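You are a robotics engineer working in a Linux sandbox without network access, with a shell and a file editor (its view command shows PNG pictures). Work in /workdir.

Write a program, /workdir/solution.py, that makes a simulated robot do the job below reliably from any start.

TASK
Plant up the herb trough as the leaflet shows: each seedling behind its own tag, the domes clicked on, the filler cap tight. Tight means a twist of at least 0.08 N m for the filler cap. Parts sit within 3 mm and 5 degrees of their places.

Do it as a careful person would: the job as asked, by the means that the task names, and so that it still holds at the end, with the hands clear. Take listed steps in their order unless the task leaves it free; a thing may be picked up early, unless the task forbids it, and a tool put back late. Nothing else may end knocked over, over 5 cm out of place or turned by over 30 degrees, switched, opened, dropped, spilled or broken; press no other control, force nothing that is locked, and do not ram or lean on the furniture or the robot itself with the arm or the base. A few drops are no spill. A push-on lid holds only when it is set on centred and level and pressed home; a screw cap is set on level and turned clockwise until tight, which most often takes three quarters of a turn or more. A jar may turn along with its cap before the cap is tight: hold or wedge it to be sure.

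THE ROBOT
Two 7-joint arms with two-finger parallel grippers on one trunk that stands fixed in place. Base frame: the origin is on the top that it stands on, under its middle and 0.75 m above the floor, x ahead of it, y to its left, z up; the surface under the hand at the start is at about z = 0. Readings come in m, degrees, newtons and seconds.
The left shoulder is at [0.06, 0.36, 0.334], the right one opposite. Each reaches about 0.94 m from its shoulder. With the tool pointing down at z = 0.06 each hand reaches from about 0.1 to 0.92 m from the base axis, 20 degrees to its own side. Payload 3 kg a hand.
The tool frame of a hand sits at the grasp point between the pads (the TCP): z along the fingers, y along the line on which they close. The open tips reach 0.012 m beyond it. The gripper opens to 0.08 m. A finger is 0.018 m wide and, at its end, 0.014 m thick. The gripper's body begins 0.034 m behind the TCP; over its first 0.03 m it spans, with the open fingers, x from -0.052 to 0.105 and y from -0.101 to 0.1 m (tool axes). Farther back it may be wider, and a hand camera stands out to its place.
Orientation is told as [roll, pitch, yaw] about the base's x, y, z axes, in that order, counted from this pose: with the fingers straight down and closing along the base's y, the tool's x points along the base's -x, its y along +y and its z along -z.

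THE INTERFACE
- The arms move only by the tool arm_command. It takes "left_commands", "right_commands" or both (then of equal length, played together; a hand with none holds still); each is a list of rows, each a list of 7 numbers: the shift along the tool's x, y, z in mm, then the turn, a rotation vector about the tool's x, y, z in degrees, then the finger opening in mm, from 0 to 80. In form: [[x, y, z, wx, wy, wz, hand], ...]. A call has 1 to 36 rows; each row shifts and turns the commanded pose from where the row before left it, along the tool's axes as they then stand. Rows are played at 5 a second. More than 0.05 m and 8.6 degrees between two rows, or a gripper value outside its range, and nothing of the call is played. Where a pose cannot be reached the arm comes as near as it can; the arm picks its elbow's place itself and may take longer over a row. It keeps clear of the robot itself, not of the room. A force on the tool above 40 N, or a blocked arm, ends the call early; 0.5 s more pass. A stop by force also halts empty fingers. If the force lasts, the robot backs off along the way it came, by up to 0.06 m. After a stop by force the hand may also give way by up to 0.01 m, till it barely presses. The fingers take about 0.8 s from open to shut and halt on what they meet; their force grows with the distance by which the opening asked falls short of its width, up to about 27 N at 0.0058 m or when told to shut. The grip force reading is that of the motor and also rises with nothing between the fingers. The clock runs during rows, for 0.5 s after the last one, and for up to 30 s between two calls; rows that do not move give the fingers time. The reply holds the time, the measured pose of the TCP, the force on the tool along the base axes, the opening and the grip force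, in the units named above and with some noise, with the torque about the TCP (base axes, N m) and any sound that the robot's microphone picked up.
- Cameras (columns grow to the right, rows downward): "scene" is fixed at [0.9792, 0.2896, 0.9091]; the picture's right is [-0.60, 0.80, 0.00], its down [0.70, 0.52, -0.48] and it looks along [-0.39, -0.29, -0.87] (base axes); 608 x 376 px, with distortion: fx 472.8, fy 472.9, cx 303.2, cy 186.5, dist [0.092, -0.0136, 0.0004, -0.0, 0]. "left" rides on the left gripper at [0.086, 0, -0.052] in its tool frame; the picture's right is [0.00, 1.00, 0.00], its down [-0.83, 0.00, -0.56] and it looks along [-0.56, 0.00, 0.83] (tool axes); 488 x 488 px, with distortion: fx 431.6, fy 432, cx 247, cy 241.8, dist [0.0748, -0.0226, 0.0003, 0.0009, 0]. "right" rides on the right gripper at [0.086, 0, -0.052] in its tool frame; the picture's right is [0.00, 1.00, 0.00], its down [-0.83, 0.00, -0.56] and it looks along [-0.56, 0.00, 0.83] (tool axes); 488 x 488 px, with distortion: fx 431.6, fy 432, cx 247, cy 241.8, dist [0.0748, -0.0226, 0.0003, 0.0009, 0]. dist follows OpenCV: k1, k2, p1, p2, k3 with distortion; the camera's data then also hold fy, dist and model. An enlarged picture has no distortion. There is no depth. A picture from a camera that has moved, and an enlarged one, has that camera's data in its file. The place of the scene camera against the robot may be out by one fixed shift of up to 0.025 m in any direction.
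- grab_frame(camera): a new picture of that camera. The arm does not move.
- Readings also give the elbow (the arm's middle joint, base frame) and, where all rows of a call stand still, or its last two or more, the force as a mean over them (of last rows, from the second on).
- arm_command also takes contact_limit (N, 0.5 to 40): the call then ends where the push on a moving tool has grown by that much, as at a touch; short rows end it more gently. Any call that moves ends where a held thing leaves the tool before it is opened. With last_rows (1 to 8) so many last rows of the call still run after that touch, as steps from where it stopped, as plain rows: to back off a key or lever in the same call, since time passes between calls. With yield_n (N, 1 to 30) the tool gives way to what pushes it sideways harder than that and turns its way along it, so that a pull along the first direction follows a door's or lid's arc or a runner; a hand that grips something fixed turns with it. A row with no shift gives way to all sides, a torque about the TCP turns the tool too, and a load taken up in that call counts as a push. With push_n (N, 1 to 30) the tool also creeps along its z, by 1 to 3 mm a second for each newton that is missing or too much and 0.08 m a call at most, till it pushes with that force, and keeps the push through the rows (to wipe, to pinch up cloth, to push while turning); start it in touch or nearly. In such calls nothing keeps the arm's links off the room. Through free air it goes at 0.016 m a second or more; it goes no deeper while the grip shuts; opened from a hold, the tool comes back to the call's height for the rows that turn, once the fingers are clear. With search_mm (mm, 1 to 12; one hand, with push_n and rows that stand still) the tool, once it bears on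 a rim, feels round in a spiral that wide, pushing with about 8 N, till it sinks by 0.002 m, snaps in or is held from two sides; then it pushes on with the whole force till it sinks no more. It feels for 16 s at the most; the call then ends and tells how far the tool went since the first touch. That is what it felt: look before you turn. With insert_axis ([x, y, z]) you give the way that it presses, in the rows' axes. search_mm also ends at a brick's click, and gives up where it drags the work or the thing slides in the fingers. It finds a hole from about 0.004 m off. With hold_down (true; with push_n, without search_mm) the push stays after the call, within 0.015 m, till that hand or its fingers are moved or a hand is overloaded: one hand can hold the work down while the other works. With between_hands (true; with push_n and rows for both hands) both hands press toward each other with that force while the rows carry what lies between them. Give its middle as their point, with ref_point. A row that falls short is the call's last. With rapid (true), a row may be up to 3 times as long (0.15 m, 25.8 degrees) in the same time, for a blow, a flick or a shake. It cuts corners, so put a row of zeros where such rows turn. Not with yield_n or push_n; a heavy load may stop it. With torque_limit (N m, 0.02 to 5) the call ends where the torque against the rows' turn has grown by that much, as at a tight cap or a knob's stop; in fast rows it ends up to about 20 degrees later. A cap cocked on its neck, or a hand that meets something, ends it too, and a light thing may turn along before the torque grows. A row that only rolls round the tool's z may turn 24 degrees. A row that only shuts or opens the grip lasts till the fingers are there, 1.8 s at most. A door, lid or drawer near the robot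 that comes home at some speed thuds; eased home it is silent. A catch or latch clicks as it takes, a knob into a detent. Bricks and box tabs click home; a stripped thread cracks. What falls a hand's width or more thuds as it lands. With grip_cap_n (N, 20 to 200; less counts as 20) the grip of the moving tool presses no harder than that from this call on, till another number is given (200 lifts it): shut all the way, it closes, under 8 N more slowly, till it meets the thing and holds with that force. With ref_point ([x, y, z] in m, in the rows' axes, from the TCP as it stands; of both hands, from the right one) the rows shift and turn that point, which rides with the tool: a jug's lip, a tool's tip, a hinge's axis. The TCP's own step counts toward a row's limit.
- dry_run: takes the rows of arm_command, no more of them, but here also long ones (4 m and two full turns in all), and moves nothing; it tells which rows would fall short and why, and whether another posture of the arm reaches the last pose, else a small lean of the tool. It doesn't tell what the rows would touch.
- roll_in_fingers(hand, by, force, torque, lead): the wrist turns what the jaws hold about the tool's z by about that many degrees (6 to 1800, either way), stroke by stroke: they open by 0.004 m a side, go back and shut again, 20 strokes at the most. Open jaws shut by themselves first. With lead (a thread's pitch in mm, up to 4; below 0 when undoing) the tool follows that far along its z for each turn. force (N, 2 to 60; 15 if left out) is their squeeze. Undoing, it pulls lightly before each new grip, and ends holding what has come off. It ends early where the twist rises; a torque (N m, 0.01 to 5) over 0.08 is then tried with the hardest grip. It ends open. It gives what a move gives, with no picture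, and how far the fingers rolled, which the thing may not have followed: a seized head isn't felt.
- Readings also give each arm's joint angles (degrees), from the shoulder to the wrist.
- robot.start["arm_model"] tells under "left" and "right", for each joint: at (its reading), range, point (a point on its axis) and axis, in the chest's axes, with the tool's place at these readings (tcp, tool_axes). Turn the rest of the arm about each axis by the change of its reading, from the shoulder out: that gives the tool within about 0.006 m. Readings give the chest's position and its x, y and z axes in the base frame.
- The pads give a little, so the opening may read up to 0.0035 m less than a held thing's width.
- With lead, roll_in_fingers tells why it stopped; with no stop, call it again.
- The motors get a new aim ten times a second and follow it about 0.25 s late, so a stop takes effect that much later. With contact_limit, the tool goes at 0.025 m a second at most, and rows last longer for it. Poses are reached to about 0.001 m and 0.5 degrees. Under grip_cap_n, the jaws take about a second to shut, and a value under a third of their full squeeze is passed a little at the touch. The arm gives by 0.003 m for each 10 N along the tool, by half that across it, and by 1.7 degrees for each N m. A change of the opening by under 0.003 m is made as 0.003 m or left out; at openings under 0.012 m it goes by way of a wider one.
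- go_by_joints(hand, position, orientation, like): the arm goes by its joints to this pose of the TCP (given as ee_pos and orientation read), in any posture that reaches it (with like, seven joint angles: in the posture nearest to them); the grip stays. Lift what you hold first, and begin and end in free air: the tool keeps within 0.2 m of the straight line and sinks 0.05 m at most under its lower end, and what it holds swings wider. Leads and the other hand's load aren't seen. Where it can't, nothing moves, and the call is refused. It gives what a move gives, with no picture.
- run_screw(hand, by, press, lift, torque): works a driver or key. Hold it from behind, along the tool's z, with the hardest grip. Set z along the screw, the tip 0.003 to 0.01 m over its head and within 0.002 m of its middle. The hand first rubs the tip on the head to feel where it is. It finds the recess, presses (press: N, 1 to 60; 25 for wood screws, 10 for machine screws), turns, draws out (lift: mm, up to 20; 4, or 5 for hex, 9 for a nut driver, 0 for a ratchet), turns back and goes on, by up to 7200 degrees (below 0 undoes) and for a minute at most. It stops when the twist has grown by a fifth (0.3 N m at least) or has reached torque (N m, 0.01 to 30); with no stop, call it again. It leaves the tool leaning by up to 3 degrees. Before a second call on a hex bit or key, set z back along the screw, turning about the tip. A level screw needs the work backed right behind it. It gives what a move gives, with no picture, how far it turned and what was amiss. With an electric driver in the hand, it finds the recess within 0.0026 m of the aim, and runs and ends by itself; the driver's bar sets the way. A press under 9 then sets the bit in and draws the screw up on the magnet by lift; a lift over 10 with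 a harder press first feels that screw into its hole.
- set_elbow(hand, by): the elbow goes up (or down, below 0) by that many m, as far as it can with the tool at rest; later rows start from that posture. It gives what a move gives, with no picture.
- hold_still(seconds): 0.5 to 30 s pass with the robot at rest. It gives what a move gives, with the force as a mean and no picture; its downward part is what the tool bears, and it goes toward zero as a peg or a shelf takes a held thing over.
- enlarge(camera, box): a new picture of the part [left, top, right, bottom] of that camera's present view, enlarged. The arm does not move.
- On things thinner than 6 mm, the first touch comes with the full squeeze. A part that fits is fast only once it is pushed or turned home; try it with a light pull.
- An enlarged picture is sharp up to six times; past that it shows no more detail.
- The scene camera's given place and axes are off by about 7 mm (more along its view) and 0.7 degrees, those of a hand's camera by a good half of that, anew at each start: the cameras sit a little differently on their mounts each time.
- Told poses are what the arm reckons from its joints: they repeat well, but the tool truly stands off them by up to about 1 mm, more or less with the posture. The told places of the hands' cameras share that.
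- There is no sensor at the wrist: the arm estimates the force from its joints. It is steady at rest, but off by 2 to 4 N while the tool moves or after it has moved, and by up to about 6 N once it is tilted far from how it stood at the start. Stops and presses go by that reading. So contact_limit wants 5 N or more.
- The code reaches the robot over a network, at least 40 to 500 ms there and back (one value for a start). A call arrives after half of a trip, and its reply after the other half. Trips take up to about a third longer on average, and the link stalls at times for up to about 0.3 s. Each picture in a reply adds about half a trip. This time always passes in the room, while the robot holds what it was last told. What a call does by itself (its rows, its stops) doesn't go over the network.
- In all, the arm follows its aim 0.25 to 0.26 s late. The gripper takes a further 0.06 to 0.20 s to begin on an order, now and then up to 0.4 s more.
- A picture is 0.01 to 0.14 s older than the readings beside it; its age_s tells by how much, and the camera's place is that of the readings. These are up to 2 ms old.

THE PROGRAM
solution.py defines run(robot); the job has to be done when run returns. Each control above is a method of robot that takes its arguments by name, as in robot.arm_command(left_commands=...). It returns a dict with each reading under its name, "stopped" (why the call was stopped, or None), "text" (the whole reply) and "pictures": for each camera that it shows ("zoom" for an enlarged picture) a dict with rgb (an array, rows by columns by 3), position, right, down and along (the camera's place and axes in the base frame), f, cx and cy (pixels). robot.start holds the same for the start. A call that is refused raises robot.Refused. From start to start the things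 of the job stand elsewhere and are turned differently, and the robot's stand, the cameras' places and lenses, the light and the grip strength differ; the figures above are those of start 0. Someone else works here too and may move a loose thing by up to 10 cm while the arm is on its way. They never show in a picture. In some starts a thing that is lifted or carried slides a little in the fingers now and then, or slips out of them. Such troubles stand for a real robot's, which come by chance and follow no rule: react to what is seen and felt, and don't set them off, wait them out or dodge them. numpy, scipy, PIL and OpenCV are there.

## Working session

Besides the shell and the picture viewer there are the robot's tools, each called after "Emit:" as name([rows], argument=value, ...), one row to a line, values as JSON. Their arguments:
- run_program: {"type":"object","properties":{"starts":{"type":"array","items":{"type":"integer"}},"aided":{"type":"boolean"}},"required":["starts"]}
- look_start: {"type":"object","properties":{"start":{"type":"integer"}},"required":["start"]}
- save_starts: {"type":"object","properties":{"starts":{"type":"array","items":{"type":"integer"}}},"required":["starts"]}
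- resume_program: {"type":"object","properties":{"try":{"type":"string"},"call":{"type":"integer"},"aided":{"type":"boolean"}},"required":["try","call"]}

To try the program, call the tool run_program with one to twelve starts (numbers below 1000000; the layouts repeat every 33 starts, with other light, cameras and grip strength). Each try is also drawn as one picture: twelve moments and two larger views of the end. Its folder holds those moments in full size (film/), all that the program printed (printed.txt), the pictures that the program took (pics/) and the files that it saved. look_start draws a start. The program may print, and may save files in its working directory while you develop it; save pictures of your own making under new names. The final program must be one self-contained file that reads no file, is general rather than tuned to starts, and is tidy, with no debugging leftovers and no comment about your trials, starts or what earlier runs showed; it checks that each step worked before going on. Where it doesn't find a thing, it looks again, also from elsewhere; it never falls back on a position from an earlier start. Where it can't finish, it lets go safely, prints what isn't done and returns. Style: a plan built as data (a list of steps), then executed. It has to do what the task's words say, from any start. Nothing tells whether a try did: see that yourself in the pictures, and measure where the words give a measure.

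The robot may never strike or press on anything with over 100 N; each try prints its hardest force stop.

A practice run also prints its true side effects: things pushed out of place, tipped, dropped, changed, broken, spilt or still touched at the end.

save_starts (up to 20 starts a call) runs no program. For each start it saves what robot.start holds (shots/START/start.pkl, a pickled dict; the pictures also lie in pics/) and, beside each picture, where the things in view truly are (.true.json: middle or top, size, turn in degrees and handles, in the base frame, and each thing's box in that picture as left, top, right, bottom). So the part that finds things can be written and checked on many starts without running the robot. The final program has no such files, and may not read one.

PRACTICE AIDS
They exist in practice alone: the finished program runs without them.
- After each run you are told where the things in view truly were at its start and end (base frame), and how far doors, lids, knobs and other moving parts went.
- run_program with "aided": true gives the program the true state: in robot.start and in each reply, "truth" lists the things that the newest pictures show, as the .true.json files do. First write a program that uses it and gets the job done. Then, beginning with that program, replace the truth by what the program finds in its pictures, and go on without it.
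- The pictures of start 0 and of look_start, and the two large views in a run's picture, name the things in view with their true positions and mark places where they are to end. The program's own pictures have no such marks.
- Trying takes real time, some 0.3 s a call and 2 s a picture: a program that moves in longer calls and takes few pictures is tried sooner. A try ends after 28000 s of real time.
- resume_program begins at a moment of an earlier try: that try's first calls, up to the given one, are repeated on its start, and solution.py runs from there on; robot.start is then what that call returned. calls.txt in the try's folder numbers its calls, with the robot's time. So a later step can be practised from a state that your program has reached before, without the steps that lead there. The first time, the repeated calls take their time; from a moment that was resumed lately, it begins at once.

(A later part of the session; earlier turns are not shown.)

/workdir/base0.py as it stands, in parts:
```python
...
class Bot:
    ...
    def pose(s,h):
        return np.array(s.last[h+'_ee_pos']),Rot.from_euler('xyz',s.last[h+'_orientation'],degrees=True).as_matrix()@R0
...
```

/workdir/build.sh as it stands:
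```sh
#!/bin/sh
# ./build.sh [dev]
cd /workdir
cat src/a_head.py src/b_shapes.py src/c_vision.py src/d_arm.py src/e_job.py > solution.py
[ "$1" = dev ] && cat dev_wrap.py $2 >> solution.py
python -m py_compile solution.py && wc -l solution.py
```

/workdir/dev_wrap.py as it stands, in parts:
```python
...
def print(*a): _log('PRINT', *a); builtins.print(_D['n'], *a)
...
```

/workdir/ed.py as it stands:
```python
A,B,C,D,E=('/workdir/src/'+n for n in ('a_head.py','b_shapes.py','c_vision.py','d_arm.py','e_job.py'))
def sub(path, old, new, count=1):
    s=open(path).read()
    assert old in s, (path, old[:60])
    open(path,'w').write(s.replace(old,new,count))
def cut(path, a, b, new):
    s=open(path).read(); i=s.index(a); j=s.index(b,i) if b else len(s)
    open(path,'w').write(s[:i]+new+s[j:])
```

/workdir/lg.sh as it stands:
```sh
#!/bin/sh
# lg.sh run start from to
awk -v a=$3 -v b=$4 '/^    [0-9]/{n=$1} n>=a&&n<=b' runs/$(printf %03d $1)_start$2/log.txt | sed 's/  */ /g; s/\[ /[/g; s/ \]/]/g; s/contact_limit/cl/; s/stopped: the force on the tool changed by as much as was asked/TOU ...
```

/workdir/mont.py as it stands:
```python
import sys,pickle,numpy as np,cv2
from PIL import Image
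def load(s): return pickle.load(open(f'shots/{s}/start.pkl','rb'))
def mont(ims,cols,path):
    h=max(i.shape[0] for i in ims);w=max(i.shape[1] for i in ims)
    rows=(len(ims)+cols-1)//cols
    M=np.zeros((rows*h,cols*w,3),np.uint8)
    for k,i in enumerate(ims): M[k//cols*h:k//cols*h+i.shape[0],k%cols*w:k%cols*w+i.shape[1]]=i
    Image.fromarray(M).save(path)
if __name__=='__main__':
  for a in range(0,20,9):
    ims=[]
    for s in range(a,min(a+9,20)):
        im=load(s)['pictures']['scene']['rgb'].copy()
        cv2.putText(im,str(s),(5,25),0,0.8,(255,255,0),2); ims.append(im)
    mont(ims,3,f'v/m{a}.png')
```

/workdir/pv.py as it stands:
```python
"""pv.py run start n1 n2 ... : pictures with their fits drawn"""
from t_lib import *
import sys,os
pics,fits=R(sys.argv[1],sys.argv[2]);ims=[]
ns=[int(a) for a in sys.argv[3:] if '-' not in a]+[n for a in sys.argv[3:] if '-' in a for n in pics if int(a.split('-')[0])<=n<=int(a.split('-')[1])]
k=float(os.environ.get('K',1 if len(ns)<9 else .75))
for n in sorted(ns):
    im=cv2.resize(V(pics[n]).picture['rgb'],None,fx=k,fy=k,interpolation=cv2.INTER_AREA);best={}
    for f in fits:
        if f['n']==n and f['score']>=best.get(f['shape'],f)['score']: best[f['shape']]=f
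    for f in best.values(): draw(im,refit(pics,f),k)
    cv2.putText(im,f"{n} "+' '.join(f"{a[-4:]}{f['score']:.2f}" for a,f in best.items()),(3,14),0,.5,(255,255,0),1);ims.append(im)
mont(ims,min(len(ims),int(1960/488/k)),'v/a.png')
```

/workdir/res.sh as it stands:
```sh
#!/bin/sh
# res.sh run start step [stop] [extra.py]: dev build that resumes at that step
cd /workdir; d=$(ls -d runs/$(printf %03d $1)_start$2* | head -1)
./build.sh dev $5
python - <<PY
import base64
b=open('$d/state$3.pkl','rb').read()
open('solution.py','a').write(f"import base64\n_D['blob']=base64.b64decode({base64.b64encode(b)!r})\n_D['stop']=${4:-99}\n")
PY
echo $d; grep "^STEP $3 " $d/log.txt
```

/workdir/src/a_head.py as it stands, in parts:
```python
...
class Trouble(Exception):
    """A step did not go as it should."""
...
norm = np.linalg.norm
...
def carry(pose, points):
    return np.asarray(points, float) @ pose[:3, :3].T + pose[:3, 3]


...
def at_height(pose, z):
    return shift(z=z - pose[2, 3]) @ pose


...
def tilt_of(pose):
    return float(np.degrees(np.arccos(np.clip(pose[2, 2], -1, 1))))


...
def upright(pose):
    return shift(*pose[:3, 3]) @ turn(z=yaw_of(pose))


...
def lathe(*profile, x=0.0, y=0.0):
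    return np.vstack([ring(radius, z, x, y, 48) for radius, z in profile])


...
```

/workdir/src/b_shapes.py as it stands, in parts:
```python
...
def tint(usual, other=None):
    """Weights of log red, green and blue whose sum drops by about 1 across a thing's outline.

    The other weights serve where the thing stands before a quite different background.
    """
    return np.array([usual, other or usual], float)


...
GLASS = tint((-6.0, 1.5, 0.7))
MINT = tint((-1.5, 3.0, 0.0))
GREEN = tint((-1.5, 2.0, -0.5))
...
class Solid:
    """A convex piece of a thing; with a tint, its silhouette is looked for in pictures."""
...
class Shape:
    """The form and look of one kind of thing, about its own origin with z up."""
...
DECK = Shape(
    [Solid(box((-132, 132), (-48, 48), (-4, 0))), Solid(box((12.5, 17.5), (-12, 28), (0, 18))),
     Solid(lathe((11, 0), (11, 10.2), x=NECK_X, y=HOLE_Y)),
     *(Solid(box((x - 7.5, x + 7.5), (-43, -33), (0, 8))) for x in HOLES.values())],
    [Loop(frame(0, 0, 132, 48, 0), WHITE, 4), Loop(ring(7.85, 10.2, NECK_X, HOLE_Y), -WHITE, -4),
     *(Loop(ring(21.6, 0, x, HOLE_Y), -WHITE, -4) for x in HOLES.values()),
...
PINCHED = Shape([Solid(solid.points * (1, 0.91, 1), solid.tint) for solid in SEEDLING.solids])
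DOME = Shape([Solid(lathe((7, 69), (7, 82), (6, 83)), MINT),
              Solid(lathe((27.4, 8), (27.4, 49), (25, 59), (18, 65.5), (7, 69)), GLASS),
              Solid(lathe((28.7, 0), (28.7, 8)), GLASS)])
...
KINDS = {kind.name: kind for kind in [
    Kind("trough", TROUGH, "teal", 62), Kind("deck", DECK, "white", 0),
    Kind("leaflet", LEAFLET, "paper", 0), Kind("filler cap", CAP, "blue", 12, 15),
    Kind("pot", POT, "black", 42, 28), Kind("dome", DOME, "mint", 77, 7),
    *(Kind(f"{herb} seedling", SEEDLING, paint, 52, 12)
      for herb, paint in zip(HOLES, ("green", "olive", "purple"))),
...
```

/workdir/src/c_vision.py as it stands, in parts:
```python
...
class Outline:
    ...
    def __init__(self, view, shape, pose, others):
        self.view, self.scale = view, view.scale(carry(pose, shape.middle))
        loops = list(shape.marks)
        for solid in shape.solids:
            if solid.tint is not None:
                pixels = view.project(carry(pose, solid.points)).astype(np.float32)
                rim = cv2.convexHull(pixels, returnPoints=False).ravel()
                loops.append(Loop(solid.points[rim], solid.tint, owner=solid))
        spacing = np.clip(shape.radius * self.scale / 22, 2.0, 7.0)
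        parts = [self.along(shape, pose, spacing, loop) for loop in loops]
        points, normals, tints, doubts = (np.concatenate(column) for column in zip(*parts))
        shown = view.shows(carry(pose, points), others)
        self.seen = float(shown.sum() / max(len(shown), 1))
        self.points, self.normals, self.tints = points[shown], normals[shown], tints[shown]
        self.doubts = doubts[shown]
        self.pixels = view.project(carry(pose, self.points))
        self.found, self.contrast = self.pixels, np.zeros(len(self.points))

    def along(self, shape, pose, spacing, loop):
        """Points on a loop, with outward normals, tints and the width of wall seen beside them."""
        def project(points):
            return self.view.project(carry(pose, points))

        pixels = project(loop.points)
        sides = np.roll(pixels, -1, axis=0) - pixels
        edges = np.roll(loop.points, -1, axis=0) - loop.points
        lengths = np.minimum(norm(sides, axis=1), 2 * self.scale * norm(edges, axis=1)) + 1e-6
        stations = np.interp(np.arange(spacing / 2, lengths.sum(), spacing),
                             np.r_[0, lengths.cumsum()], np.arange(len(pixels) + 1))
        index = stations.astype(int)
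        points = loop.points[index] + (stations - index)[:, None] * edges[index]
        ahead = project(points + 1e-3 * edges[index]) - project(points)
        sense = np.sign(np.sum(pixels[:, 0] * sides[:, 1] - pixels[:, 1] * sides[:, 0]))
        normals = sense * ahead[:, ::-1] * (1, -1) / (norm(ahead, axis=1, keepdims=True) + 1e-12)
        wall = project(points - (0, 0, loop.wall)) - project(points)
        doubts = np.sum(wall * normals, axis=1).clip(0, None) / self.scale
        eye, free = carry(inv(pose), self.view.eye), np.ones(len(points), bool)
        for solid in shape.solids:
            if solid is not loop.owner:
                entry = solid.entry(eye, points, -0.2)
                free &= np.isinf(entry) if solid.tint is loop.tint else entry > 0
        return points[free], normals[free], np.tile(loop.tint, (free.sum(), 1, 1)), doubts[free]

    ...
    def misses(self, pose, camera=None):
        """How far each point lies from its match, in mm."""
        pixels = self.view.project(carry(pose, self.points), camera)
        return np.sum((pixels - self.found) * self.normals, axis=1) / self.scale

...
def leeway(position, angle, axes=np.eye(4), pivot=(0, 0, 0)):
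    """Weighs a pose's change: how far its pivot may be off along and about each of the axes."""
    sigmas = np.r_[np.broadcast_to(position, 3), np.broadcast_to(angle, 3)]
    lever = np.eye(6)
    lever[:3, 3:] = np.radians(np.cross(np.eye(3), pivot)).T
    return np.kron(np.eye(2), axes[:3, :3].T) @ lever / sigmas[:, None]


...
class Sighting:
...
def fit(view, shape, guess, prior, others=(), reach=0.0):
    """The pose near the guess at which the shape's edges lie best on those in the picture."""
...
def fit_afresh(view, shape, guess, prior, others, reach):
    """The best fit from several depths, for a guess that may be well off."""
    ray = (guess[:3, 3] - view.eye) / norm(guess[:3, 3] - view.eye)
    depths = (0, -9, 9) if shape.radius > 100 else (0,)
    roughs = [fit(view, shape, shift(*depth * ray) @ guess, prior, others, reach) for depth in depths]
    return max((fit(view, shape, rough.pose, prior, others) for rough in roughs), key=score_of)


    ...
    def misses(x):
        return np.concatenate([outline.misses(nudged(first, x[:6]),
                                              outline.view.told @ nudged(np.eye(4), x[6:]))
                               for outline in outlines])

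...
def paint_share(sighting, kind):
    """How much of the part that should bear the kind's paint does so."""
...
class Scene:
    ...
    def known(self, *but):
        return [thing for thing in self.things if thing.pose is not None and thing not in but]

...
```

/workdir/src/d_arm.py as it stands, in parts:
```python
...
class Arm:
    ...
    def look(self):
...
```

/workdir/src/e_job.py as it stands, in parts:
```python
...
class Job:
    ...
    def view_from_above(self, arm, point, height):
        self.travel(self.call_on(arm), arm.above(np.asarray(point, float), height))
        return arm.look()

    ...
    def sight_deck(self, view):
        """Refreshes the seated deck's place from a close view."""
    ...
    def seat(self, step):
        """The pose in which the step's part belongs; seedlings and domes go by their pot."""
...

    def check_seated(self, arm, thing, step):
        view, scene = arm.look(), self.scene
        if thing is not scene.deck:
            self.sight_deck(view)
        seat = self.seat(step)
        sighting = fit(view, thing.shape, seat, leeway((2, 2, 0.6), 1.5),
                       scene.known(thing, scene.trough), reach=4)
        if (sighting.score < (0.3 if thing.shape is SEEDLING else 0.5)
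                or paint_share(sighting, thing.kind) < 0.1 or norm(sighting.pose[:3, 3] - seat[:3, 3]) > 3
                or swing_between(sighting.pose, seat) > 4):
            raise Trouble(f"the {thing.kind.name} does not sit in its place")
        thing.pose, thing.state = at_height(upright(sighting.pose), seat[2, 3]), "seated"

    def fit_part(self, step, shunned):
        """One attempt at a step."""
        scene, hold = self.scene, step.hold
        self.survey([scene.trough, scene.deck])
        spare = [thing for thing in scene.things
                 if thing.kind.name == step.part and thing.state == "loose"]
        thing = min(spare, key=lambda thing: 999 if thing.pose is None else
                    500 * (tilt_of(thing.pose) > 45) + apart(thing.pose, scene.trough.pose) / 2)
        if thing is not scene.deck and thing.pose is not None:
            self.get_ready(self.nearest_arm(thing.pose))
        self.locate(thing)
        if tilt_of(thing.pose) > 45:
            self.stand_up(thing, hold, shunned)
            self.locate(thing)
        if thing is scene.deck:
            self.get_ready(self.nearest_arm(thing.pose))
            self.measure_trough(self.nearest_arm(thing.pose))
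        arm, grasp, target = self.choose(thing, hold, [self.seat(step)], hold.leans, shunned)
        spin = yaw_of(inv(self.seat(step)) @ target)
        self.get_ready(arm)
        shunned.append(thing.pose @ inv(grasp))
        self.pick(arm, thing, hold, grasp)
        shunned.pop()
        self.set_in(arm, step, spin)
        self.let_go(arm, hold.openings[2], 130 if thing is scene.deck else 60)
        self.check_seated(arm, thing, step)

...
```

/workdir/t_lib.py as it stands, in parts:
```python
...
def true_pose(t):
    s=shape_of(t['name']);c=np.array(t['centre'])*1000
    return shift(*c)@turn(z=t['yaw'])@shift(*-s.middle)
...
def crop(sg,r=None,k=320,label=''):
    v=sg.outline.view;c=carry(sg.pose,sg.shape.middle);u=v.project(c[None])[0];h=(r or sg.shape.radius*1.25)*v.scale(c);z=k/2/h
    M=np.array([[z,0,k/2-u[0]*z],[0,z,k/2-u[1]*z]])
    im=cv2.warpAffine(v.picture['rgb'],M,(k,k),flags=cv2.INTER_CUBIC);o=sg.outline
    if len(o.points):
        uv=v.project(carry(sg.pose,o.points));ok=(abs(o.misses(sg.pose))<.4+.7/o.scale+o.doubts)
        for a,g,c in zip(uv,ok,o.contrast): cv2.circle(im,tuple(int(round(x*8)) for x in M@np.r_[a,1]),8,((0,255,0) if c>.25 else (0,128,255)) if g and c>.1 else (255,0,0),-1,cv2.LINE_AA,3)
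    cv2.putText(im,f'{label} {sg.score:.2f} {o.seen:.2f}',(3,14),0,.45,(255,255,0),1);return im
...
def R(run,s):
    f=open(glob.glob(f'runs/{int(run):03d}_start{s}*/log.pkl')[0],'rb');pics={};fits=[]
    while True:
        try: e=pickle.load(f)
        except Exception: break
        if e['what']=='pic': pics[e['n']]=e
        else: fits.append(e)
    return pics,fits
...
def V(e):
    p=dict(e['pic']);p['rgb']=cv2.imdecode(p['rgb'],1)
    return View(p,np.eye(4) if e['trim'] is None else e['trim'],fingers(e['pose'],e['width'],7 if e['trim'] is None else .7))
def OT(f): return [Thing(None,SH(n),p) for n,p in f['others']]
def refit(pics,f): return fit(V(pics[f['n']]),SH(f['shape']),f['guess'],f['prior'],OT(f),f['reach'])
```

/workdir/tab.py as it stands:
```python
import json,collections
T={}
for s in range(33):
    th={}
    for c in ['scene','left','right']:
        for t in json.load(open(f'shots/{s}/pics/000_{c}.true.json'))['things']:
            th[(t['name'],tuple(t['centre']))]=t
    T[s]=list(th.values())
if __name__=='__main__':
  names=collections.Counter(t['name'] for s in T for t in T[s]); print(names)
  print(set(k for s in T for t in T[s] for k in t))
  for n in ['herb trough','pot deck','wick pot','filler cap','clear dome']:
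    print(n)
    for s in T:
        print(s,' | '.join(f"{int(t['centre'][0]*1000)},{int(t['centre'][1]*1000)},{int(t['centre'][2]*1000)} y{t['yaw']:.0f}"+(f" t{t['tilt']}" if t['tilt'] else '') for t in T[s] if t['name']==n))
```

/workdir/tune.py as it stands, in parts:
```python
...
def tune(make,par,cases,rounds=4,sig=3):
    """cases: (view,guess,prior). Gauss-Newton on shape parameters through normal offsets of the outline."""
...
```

Emit:
resume_program(try="018_start5", call=152, aided=true)

```text
start 5: the program ran to its end; ended at 561 s after 73 calls; force stops 0; side effects: none; picture: runs/020_start5/film.png
truly, at the start (base frame, m): herb trough middle [0.551, -0.099, 0.031], turned 73.0 degrees; pot deck middle [0.459, -0.488, 0.025], turned -15.0 degrees; wick pot middle [0.663, -0.43, 0.032], turned 74.0 degrees; basil seedling middle [0.562, 0.221, 0.036], turned 99.0 degrees; basil tag middle [0.628, 0.318, 0.025], turned 99.0 degrees; wick pot middle [0.556, -0.371, 0.032], turned 88.0 degrees; chive seedling middle [0.549, 0.305, 0.038], turned 99.0 degrees; chive tag middle [0.655, 0.15, 0.025], turned 99.0 degrees; wick pot middle [0.469, -0.347, 0.032], turned 127.0 degrees; red kale seedling middle [0.576, 0.137, 0.035], turned 99.0 degrees; red kale tag middle [0.641, 0.234, 0.025], turned 99.0 degrees; filler cap middle [0.559, -0.302, 0.013], turned 88.0 degrees; clear dome middle [0.482, 0.122, 0.047], turned 99.0 degrees; clear dome middle [0.469, 0.206, 0.047], turned 99.0 degrees; clear dome middle [0.474, 0.301, 0.034], turned -18.0 degrees; parts tray middle [0.552, 0.22, 0.012], turned 99.0 degrees
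truly, at the end (base frame, m): herb trough middle [0.55, -0.099, 0.031], turned 73.0 degrees; pot deck middle [0.549, -0.1, 0.067], turned 73.0 degrees; wick pot middle [0.557, -0.05, 0.048], turned 133.0 degrees; basil seedling middle [0.515, -0.183, 0.079], turned -71.0 degrees; basil tag middle [0.628, 0.318, 0.025], turned 99.0 degrees; wick pot middle [0.536, -0.117, 0.048], turned 89.0 degrees; chive seedling middle [0.536, -0.116, 0.081], turned -23.0 degrees; chive tag middle [0.655, 0.15, 0.025], turned 99.0 degrees; wick pot middle [0.515, -0.183, 0.048], turned 163.0 degrees; red kale seedling middle [0.576, 0.137, 0.035], turned 99.0 degrees; red kale tag middle [0.641, 0.234, 0.025], turned 99.0 degrees; filler cap middle [0.574, 0.006, 0.069], turned -90.0 degrees; clear dome middle [0.482, 0.122, 0.047], turned 99.0 degrees; clear dome middle [0.469, 0.206, 0.047], turned 99.0 degrees; clear dome middle [0.477, 0.308, 0.033], turned 63.0 degrees; orange walking shorts middle [0.27, 0.572, 0.028], its own corners (two of the hem, then the upper outer ends) [[0.233, 0.595, 0.001], [0.242, 0.501, 0.001], [0.228, 0.487, 0.044], [0.204, 0.614, 0.011]], the middle of its top edge [0.262, 0.489, 0.051], 22% lying open
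208 chive seedling: the chive seedling does not sit in its place
216 chive seedling: the chive seedling is not where it was
223 chive seedling: the chive seedling is not where it was
224 ['chive seedling', 'red kale seedling', 'basil tag', 'chive tag', 'red kale tag', 'dome', 'dome', 'dome']
```

```bash
cd /workdir && cat > t10.py <<'EOF'
from t_lib import *
ims=[]
for r in (19,20):
    pics,fits=R(r,5)
    for f in fits:
        if 'seedling' in f['shape'] and f['ctx']=='check_seated':
            sg=refit(pics,f);ims.append(crop(sg,k=320,label=f"{r}/{f['n']}"));print(f['n'],sg.score,paint_share(sg,KINDS[f['shape']]),(sg.pose-f['guess'])[:3,3],tilt_of(sg.pose))
mont(ims,6,'v/a.png')
EOF
python t10.py
```

```text
181 0.816263056372333 0.4951901053595969 [-0.29 -0.07  0.8 ] 0.3692806618685196
205 0.8917924308582492 0.011038557213930348 [0.66 0.86 0.02] 1.115662675115174
228 0.8007787772200324 0.0 [-0.33  0.46  0.81] 0.852197198570985
185 0.8308793049039584 0.567381974248927 [0.39 0.14 0.  ] 0.15769819149436554
208 0.7142857142857143 0.0015318627450980392 [3.01 1.83 0.04] 1.0373975156442807
```

View /workdir/v/a.png

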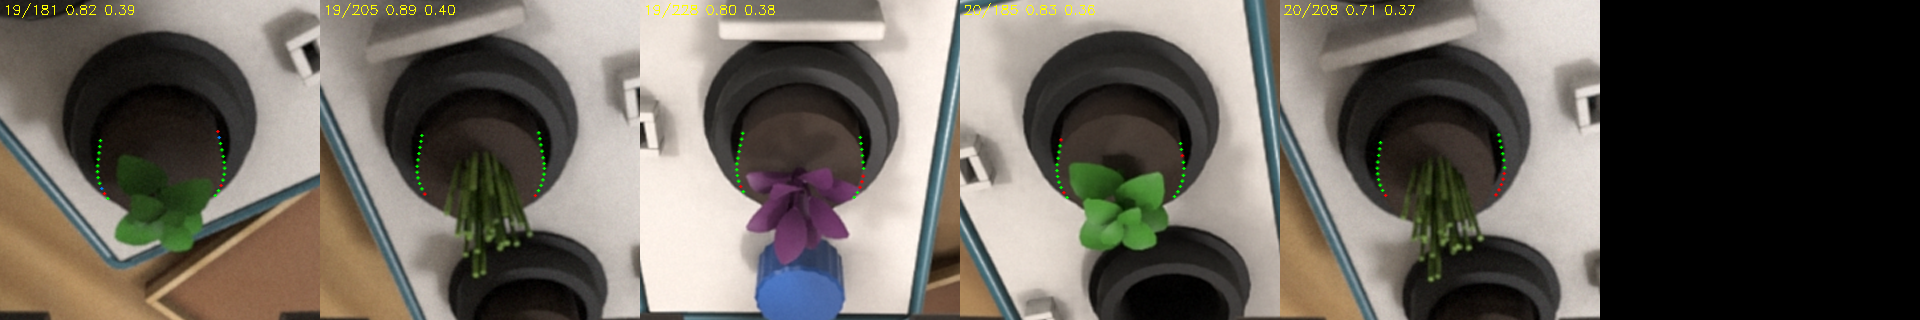

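```bash
cd /workdir && python - <<'EOF'
from ed import *
cut(E,'    def check_seated','    def fit_part','''    def sits(self, view, thing, step):
        """Whether the picture shows the part in its seat."""
        scene = self.scene
        if thing is scene.deck:
            sighting = fit_afresh(view, DECK, self.seat(step), leeway(4, 2), (), reach=8)
        else:
            self.sight_deck(view)
            sighting = fit(view, thing.shape, self.seat(step), leeway((1, 1, 0.5), 1.5),
                           scene.known(thing, scene.trough))
        level = at_height(upright(sighting.pose), self.seat(step)[2, 3])
        raised = abs(carry(sighting.pose - level, thing.shape.corners)[:, 2]).max()
        if sighting.score < 0.45 or raised > 2.8 or paint_share(sighting, thing.kind) < 0.1:
            return False
        thing.pose, thing.state = level, "seated"
        return True

    def check_seated(self, arm, thing, step):
        if not (self.sits(arm.look(), thing, step)
                or self.sits(self.view_from_above(arm, thing.pose[:3, 3], 300), thing, step)):
            raise Trouble(f"the {thing.kind.name} does not sit in its place")

''')
EOF
./res.sh 18 5 5
```

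```text
1444 solution.py
runs/018_start5
STEP 5 basil seedling call 152 t390 r497
```

Emit:
resume_program(try="018_start5", call=152, aided=true)

```text
start 5: the program ran to its end; ended at 945 s after 250 calls; force stops 0; side effects: none; picture: runs/021_start5/film.png
truly, at the start (base frame, m): herb trough middle [0.551, -0.099, 0.031], turned 73.0 degrees; pot deck middle [0.459, -0.488, 0.025], turned -15.0 degrees; wick pot middle [0.663, -0.43, 0.032], turned 74.0 degrees; basil seedling middle [0.562, 0.221, 0.036], turned 99.0 degrees; basil tag middle [0.628, 0.318, 0.025], turned 99.0 degrees; wick pot middle [0.556, -0.371, 0.032], turned 88.0 degrees; chive seedling middle [0.549, 0.305, 0.038], turned 99.0 degrees; chive tag middle [0.655, 0.15, 0.025], turned 99.0 degrees; wick pot middle [0.469, -0.347, 0.032], turned 127.0 degrees; red kale seedling middle [0.576, 0.137, 0.035], turned 99.0 degrees; red kale tag middle [0.641, 0.234, 0.025], turned 99.0 degrees; filler cap middle [0.559, -0.302, 0.013], turned 88.0 degrees; clear dome middle [0.482, 0.122, 0.047], turned 99.0 degrees; clear dome middle [0.469, 0.206, 0.047], turned 99.0 degrees; clear dome middle [0.474, 0.301, 0.034], turned -18.0 degrees; parts tray middle [0.552, 0.22, 0.012], turned 99.0 degrees
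truly, at the end (base frame, m): herb trough middle [0.55, -0.099, 0.031], turned 73.0 degrees; pot deck middle [0.55, -0.1, 0.067], turned 73.0 degrees; wick pot middle [0.557, -0.05, 0.048], turned 133.0 degrees; basil seedling middle [0.514, -0.184, 0.079], turned -79.0 degrees; basil tag middle [0.559, -0.197, 0.07], turned 72.0 degrees; wick pot middle [0.536, -0.117, 0.048], turned 89.0 degrees; chive seedling middle [0.536, -0.116, 0.081], turned -26.0 degrees; chive tag middle [0.58, -0.131, 0.07], turned 72.0 degrees; wick pot middle [0.514, -0.184, 0.048], turned 163.0 degrees; red kale seedling middle [0.556, -0.05, 0.078], turned 34.0 degrees; red kale tag middle [0.601, -0.064, 0.07], turned 72.0 degrees; filler cap middle [0.574, 0.006, 0.069], turned -90.0 degrees; clear dome middle [0.514, -0.184, 0.105], turned 85.0 degrees; clear dome middle [0.468, 0.209, 0.047], turned 61.0 degrees; clear dome middle [0.465, 0.274, 0.034], turned -107.0 degrees; orange walking shorts middle [0.27, 0.572, 0.028], its own corners (two of the hem, then the upper outer ends) [[0.233, 0.595, 0.001], [0.242, 0.501, 0.001], [0.228, 0.487, 0.044], [0.204, 0.614, 0.011]], the middle of its top edge [0.262, 0.489, 0.051], 22% lying open
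317 dome: the fingers did not close on the dome
331 dome: the fingers did not close on the dome
372 dome: the fingers did not close on the dome
387 dome: the fingers did not close on the dome
400 dome: the fingers did not close on the dome
401 ['dome', 'dome']
```

```bash
cd /workdir; python pv.py 21 5 305-360; ./lg.sh 21 5 311 358 170 | grep -v '^>' | awk '!/^ fit/||!s[$2$3]++' | grep -v "deck\|held\|dry" | sed 's/stopped in row/ST/' | cut -c1-135 | awk 'NR<9||NR>25'
```

```text
 312 r 2 [482.5 123.4 134.1] [0.2 -0.3 88.5] F [0.5 -1.4 -0.6] w34.1 g0.0 
 313 r 7 {'cl': 8} [482.8 124.6 106.8] [0.3 0.2 88.4] F [-1.2 -0.8 -1.3] w34.1 g0.1 
 fit 314 dome 0.78 1.00 n115 [482.2 123.7 2.6] y91.5 l[-0.8 -0.2] d [-0.5 -0.3 -2.4] ERR [0. 2.3 -3.] ty99 tt0
 315 r 6 {'cl': 8} [481.7 123.1 84.5] [-0.1 -0.1 88.4] F [0.7 -1.6 3.] w34.1 g0.2 
 316 r 3 [482. 123.1 85.5] [-0.1 -0.1 88.4] F [1. -0.2 1.4] w26.6 g35.3 
 317 r 3 [481.2 123.6 84.4] [-0.1 -0.1 88.4] F [-0.5 0. -1.2] w33.7 g0.1 
PRINT dome: the fingers did not close on the dome
 318 r 4 [481. 123.1 144.3] [-0.1 -0.1 88.4] F [-0.1 -0.8 -1.7] w33.7 g0.0 
 341 r 7 {'cl': 8} [485.4 121.8 112.] [-0.1 -0.1 63.] F [0.6 -1. -0.4] w34.3 g0.0 
 fit 342 dome 0.76 1.00 n114 [485.1 121.8 6.] y62.9 l[0.6 -0.3] d [-0.3 0. 1.] ERR [-1.1 0.4 0.5] ty92 tt0
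 343 r 6 {'cl': 8} [485. 121.4 87.] [-0.1 -0.1 63.] F [-0.9 -0.5 0.1] w34.3 g0.1 
 344 r 3 [485.1 121.4 87.3] [-0.1 -0.1 63.] F [-0.8 -0.3 0.3] w13.0 g35.2 
 345 r 6 {'cl': 30} [485.7 121.6 111.] [-0.1 -0.1 63.] F [-0.4 0.2 -1.3] w13.0 g35.0 
 346 r 3 [485.2 121.4 132.] [-0.1 -0.1 63.] F [-0.7 -0.7 -0.8] w13.0 g34.9 
 fit 347 dome 0.62 0.67 n84 [485.7 121.9 49.7] y63.0 l[0.1 -0.1] d [-0. 0. -1.1] ERR [0.6 0.8 0.2] ty92 tt0
 348 r 23 [512.8 -185.6 224.4] [-0.4 -1. 58.1] F [0.7 -0.4 -1.7] w12.5 g34.8 
 fit 349 dome 0.60 0.65 n81 [515.3 -184.5 140.5] y58.0 l[-0.5 -0.4] d [-0.2 -0.5 -0.3] ERR [2. 1.9 4.9] ty86 tt1
 fit 349 pot 0.98 0.56 n115 [515.2 -182.9 21.8] y72.6 l[-0.2 -0.1] d [0.1 0.2 -0.] ERR [0.1 0.2 0.3] ty163 tt0
 350 r 2 [512.3 -184.1 205.5] [0.4 -1.1 58.1] F [0.3 -0.6 -1.4] w12.5 g34.9 
 fit 351 dome 0.59 0.66 n82 [513.6 -181.8 122.] y58.0 l[0.3 0.4] d [-0.1 0.2 -0.2] ERR [1.9 1. 5.5] ty86 tt1
 fit 351 pot 0.98 0.48 n100 [514.9 -182.7 22.2] y72.6 l[-0.2 -0.1] d [0. 0.1 -0.] ERR [-0.1 0.4 0.7] ty163 tt0
 352 r 2 [513.6 -183.8 205.8] [-0.1 -1.1 58.1] F [0.1 -0.6 -1.2] w12.5 g35.6 
 fit 353 dome 0.56 0.66 n82 [515.2 -182.2 121.5] y58.0 l[-0.1 0.3] d [-0.2 0. 0.1] ERR [1.5 1.9 5.] ty86 tt1
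 fit 353 pot 0.99 0.49 n101 [514.8 -182.9 22.1] y72.5 l[-0.2 -0.1] d [0. 0. -0.] ERR [-0.2 0.2 0.6] ty163 tt0
 354 r 11 {'cl': 7} [512.6 -183.9 162.9] [-0.5 -0.9 58.1] F [0.3 -1.1 0.1] w12.5 g35.3 
 355 r 20 {'cl': 20} [513.9 -183.5 153.] [-0.7 -1.6 57.6] F [0. -0.9 0.1] w12.5 g34.9 heard: snap | ST 20 (right hand): the force on th
 356 r 1 [513.5 -184. 153.2] [-0.7 -1.2 57.6] F [1.3 0.1 -0.6] w12.5 g35.1 
 357 r 3 [512.9 -183.6 152.9] [-0.7 -1.2 57.6] F [0.6 -1.8 -0.8] w29.7 g0.1 
 358 r 4 [513. -183.6 212.7] [-0.7 -1.2 57.6] F [-0.1 -0.4 -1.] w29.7 g0.0 
 fit 359 dome 0.67 1.00 n118 [515.4 -180.9 64.6] y72.8 l[2.2 -1.4] d [0.7 1.5 -0.3] ERR [0.4 1.5 1.1] ty85 tt0
STEP 12 dome call 359 t839 r533
```

View /workdir/v/a.png

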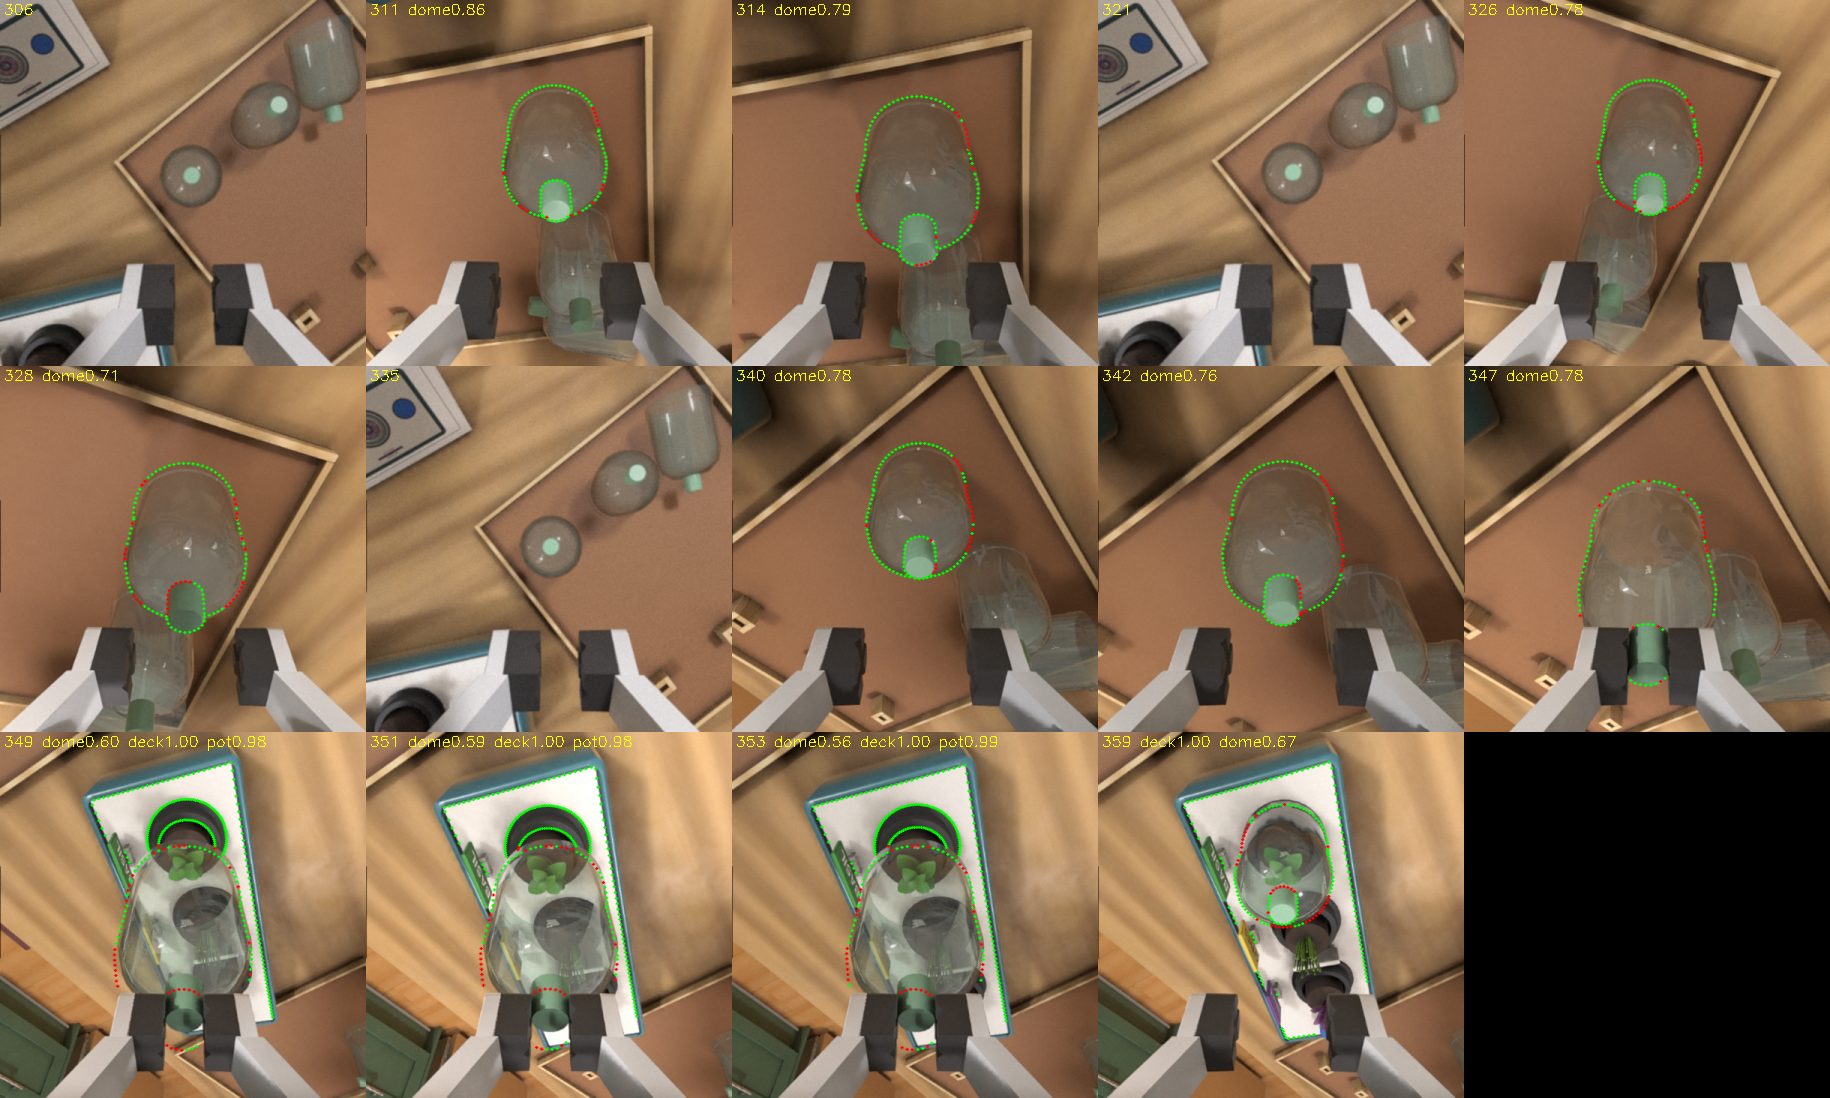

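```bash
cd /workdir && cat tune.py; cat > t10.py <<'EOF'
from t_lib import *
pics,fits=R(21,5);ims=[]
for n in (314,347,353,359):
    v=V(pics[n]);f=[f for f in fits if f['n']==n and f['shape']=='dome'][-1]
    t=min([t for t in pics[n]['truth'] if 'dome' in t['name']],key=lambda t:norm(np.array(t['centre'])*1000-f['pose'][:3,3]));print(t)
    sg=fit(v,DOME,true_pose(t),leeway(.01,.01));o=sg.outline
    for a in ('points','found','normals','contrast','doubts'): setattr(o,a,getattr(o,a)[::3])
    ims.append(crop(sg,r=44 if n in(314,359) else 56,k=640,label=str(n)))
mont(ims,2,'v/a.png')
EOF
python t10.py
```

```text
from t_lib import *
def tune(make,par,cases,rounds=4,sig=3):
    """cases: (view,guess,prior). Gauss-Newton on shape parameters through normal offsets of the outline."""
    from scipy.spatial import cKDTree
    names=list(par);x0=np.array([par[n] for n in names],float);x=x0.copy()
    for it in range(rounds):
        sh=make(**dict(zip(names,x)));sh2=[make(**dict(zip(names,x+.3*e))) for e in np.eye(len(x))]
        H=np.eye(len(x))/sig**2;g=H@(x-x0);S=[]
        for v,G,pr,oth in cases:
            sg=fit(v,sh,G,pr,oth,reach=6);S.append(sg);o=sg.outline
            if sg.score<.4: continue
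            m=o.misses(sg.pose);w=o.weights(m,2.0);uv=v.project(carry(sg.pose,o.points))
            Jp=np.column_stack([(o.misses(nudged(sg.pose,.01*e))-m)/.01 for e in np.eye(6)])
            def off(s2):
                o2=Outline(v,s2,sg.pose,oth);j=cKDTree(np.c_[o2.pixels,o2.normals*6]).query(np.c_[uv,o.normals*6])[1]
                return np.sum((o2.pixels[j]-uv)*(o2.normals[j]+o.normals)/2,1)/o.scale
            b=off(sh);Js=np.column_stack([((off(s2)-b)/.3).clip(-1.5,1.5) for s2 in sh2])
            A=Jp*w[:,None];B=Js*w[:,None];K=inv(A.T@A+pr.T@pr)
            H+=B.T@B-B.T@A@K@A.T@B;g+=B.T@(m*w)
        print(dict(zip(names,x.round(2).tolist())),'score',np.mean([s.score for s in S]).round(3),len(S))
        x-=np.linalg.solve(H,g)
    return S
def cases_for(word,ks,lying=False):
    out=[]
    for s in SS:
        for k,e in enumerate(L(s)[:-1]):
            if not ks(e['tag']): continue
            v=view_of(e)
            for t in e['truth']:
                if word in t['name'] and 'leaflet' not in t['name'] and t['tilt']<9:
                    sh=shape_of(t['name']);g=true_pose(t)
                    if Outline(v,sh,g,()).seen>.95: out.append((v,g,leeway(10,(.5,.5,10)),()))
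    return out
if __name__=='__main__':
    for n,tint in(('basil tag',GREEN),('chive tag',YELLOW),('red kale tag',PURPLE)):
        tune(lambda lo,t,w:Shape([Solid(box((-20,20),(-t,t),(lo,38)),tint),Solid(box((-w,w),(-t,t),(0,lo)),tint),*RACK.solids]),dict(lo=21,t=1.5,w=4),cases_for(n,lambda t:t!='survey'),3)
    tune(lambda r1,r2,r3,r4,rb,zb,k1,k0:Shape([Solid(lathe((k1,k0),(k1,82),(k1-1,83)),MINT),Solid(lathe((r1,8),(r2,49),(r3,59),(r4,66),(8,70)),GLASS),Solid(lathe((rb,zb),(rb,8)),GLASS)]),dict(r1=27,r2=27,r3=24,r4=18,rb=28,zb=0,k1=7,k0=69),cases_for('dome',lambda t:True))
    tune(lambda r,rf,h:Shape([Solid(lathe((rf,0),(r,6),(16.5,h)),PEAT),SEEDLING.solids[1]]),dict(r=16.5,rf=13.5,h=37),cases_for('seedling',lambda t:t!='survey'),3)
{'name': 'clear dome', 'centre': [0.482, 0.122, 0.047], 'size': [0.058, 0.058, 0.083], 'yaw': 99.0, 'tilt': 0, 'foot_top_z': [0.005, 0.088]}
{'name': 'clear dome', 'centre': [0.485, 0.121, 0.091], 'size': [0.058, 0.058, 0.083], 'yaw': 92.0, 'tilt': 0, 'foot_top_z': [0.05, 0.133]}
{'name': 'clear dome', 'centre': [0.514, -0.184, 0.158], 'size': [0.058, 0.058, 0.083], 'yaw': 86.0, 'tilt': 1, 'foot_top_z': [0.116, 0.2]}
{'name': 'clear dome', 'centre': [0.514, -0.184, 0.105], 'size': [0.058, 0.058, 0.083], 'yaw': 85.0, 'tilt': 0, 'foot_top_z': [0.064, 0.147]}
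```

View /workdir/v/a.png

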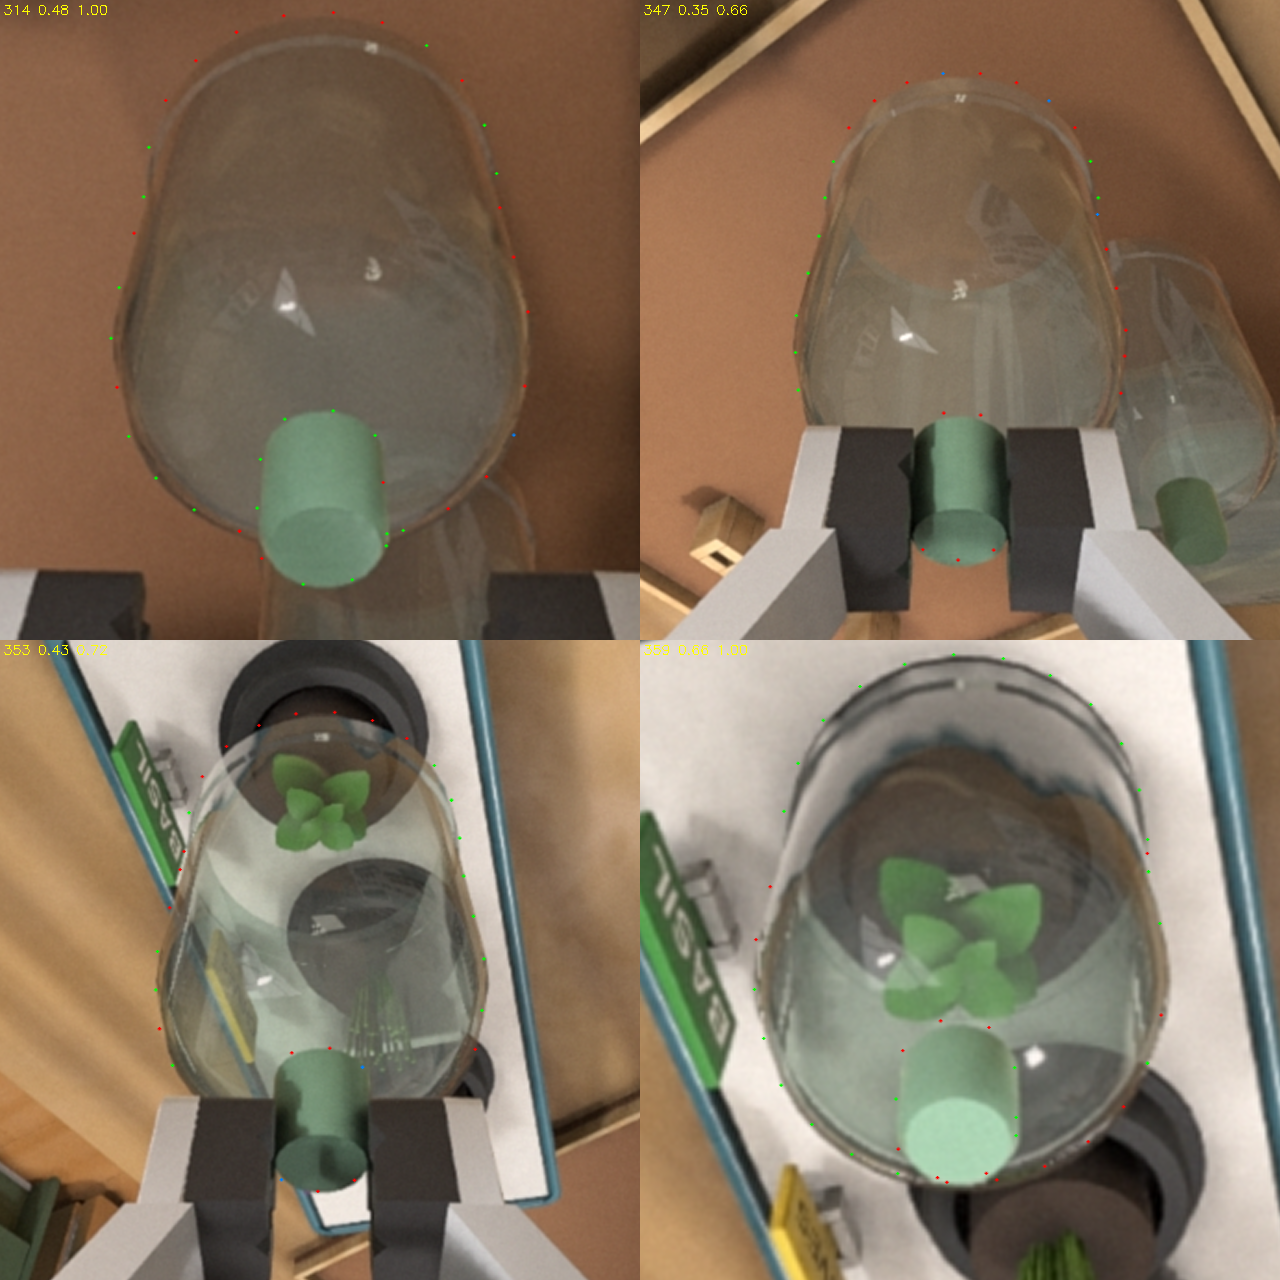

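```bash
cd /workdir && python - <<'EOF'
from ed import *
sub(B,'MINT = tint((-1.5, 3.0, 0.0))','MINT = tint((-2.5, 4.0, -1.5), (-1.0, 2.0, 0.0))')
sub(B,'Solid(lathe((7, 69), (7, 82), (6, 83)), MINT)','Solid(lathe((7, 69), (7, 83)), MINT)')
sub(C,'''        spacing = np.clip(shape.radius * self.scale / 22, 2.0, 7.0)
        parts = [self.along(shape, pose, spacing, loop) for loop in loops]''','''        spacing = np.clip(shape.radius * self.scale / 22, 2.0, 7.0)
        parts = [self.along(shape, pose, spacing / (3 if loop.tint is MINT else 1), loop)
                 for loop in loops]''')
sub(C,'''.clip(0, None) / self.scale
        eye''','''.clip(0, None) / self.scale + 0.4 * (loop.tint is GLASS)
        eye''')
EOF
cat > t10.py <<'EOF'
from tune import *
pics,fits=R(21,5);cases=[];ns=[]
for n in sorted({f['n'] for f in fits if f['shape']=='dome'}):
    v=V(pics[n]);f=[f for f in fits if f['n']==n and f['shape']=='dome'][-1]
    t=min([t for t in pics[n]['truth'] if 'dome' in t['name']],key=lambda t:norm(np.array(t['centre'])*1000-f['pose'][:3,3]))
    cases.append((v,true_pose(t),leeway(4,.3),OT(f)));ns.append(n)
def rep(sh):
  S=[fit(v,sh,g,p,o) for v,g,p,o in cases];print(*[f'{n}:{(s.pose-c[1])[2,3]:.1f}/{s.score:.2f}' for n,s,c in zip(ns,S,cases)])
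rep(DOME)
mk=lambda r1,r2,r3,r4,rb,zb,k1,k0,k2:Shape([Solid(lathe((k1,k0),(k1,k2)),MINT),Solid(lathe((r1,8),(r2,49),(r3,59),(r4,65.5),(7,69)),GLASS),Solid(lathe((rb,zb),(rb,8)),GLASS)])
S=tune(mk,dict(r1=27.4,r2=27.4,r3=25,r4=18,rb=28.7,zb=0,k1=7,k0=69,k2=83),[(v,g,leeway((3,3,.05),.2),o) for v,g,p,o in cases],5,sig=1)
rep(S[0].shape)
EOF
python t10.py
```

```text
311:-4.3/0.90 314:-3.3/0.90 326:-4.3/0.94 328:-3.7/0.87 340:-4.5/0.90 342:-3.2/0.91 347:-1.7/0.90 349:-2.7/0.75 351:-2.2/0.71 353:-2.7/0.75 359:-4.1/0.90 367:-4.4/0.90 369:-3.5/0.87 382:-5.3/0.86 384:-3.6/0.82 395:-5.2/0.91 397:-4.3/0.91
{'r1': 27.4, 'r2': 27.4, 'r3': 25.0, 'r4': 18.0, 'rb': 28.7, 'zb': 0.0, 'k1': 7.0, 'k0': 69.0, 'k2': 83.0} score 0.655 17
{'r1': 27.5, 'r2': 27.59, 'r3': 24.73, 'r4': 18.03, 'rb': 28.94, 'zb': -0.91, 'k1': 6.89, 'k0': 67.69, 'k2': 81.75} score 0.761 17
{'r1': 27.2, 'r2': 27.47, 'r3': 25.0, 'r4': 17.75, 'rb': 28.77, 'zb': 0.04, 'k1': 6.81, 'k0': 69.0, 'k2': 81.87} score 0.805 17
{'r1': 25.96, 'r2': 26.68, 'r3': 26.2, 'r4': 18.02, 'rb': 27.39, 'zb': 4.31, 'k1': 6.56, 'k0': 72.58, 'k2': 85.25} score 0.775 17
{'r1': 26.48, 'r2': 26.71, 'r3': 25.88, 'r4': 17.98, 'rb': 27.55, 'zb': 3.09, 'k1': 6.6, 'k0': 71.53, 'k2': 84.47} score 0.804 17
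311:0.1/0.84 314:-0.3/0.83 326:0.1/0.90 328:-0.4/0.86 340:0.0/0.86 342:0.1/0.85 347:0.6/0.74 349:-0.7/0.74 351:0.5/0.75 353:-0.2/0.74 359:1.9/0.83 367:0.4/0.80 369:-0.1/0.81 382:-0.4/0.78 384:-0.4/0.80 395:-1.1/0.89 397:-1.4/0.89
```

```bash
cd /workdir && cat >> t_lib.py <<'EOF'
def climb(mk,par,cases,steps=(.4,.2,.2,.1)):
    def val(p):
        sh=mk(**p);tot=0
        for v,g,pr,o in cases:
            s=fit(v,sh,g,pr,o);m=s.outline.misses(s.pose)
            tot+=np.mean(np.clip(s.outline.contrast/.3,0,1)*np.exp(-(m/(.3+s.outline.doubts/2))**2))
        return tot/len(cases)
    best=val(par);print(best)
    for st in steps:
        for k in par:
            for d in(st,-st):
                moved=False
                while True:
                    q={**par,k:round(par[k]+d,2)};b=val(q)
                    if b<=best+5e-4: break
                    par,best,moved=q,b,True
                if moved: break
        print(round(best,3),par)
    return mk(**par)
EOF
sed -i '/^S=tune/,$d; /^rep(DOME)/d' t10.py; cat >> t10.py <<'EOF'
rep(climb(mk,dict(k1=6.8,k0=69,k2=83,r1=27.2,r2=27.2,r3=25,r4=18,rb=28.5,zb=0),[(v,g,leeway((3,3,.05),.1),o) for v,g,p,o in cases]))
EOF
time python t10.py
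```

```text
0.47260535202620807
0.507 {'k1': 6.4, 'k0': 69, 'k2': 83, 'r1': 26.0, 'r2': 27.2, 'r3': 25, 'r4': 18, 'rb': 27.7, 'zb': 0}
0.57 {'k1': 6.6, 'k0': 69.4, 'k2': 83, 'r1': 25.4, 'r2': 27.2, 'r3': 25, 'r4': 18, 'rb': 27.7, 'zb': 0.4}
0.572 {'k1': 6.6, 'k0': 69.4, 'k2': 83, 'r1': 25.4, 'r2': 27.2, 'r3': 24.8, 'r4': 18, 'rb': 27.7, 'zb': 0.6}
0.599 {'k1': 6.7, 'k0': 69.7, 'k2': 83, 'r1': 25.3, 'r2': 27.3, 'r3': 24.8, 'r4': 18, 'rb': 27.7, 'zb': 0.7}
311:0.0/0.85 314:-0.1/0.88 326:0.1/0.93 328:-0.1/0.91 340:-0.1/0.88 342:0.2/0.89 347:0.9/0.79 349:-0.3/0.75 351:0.8/0.77 353:0.2/0.78 359:1.8/0.87 367:0.3/0.86 369:0.0/0.86 382:-0.5/0.79 384:-0.1/0.83 395:-1.0/0.93 397:-1.2/0.93
real	0m39.423s
user	0m39.229s
sys	0m0.164s
```

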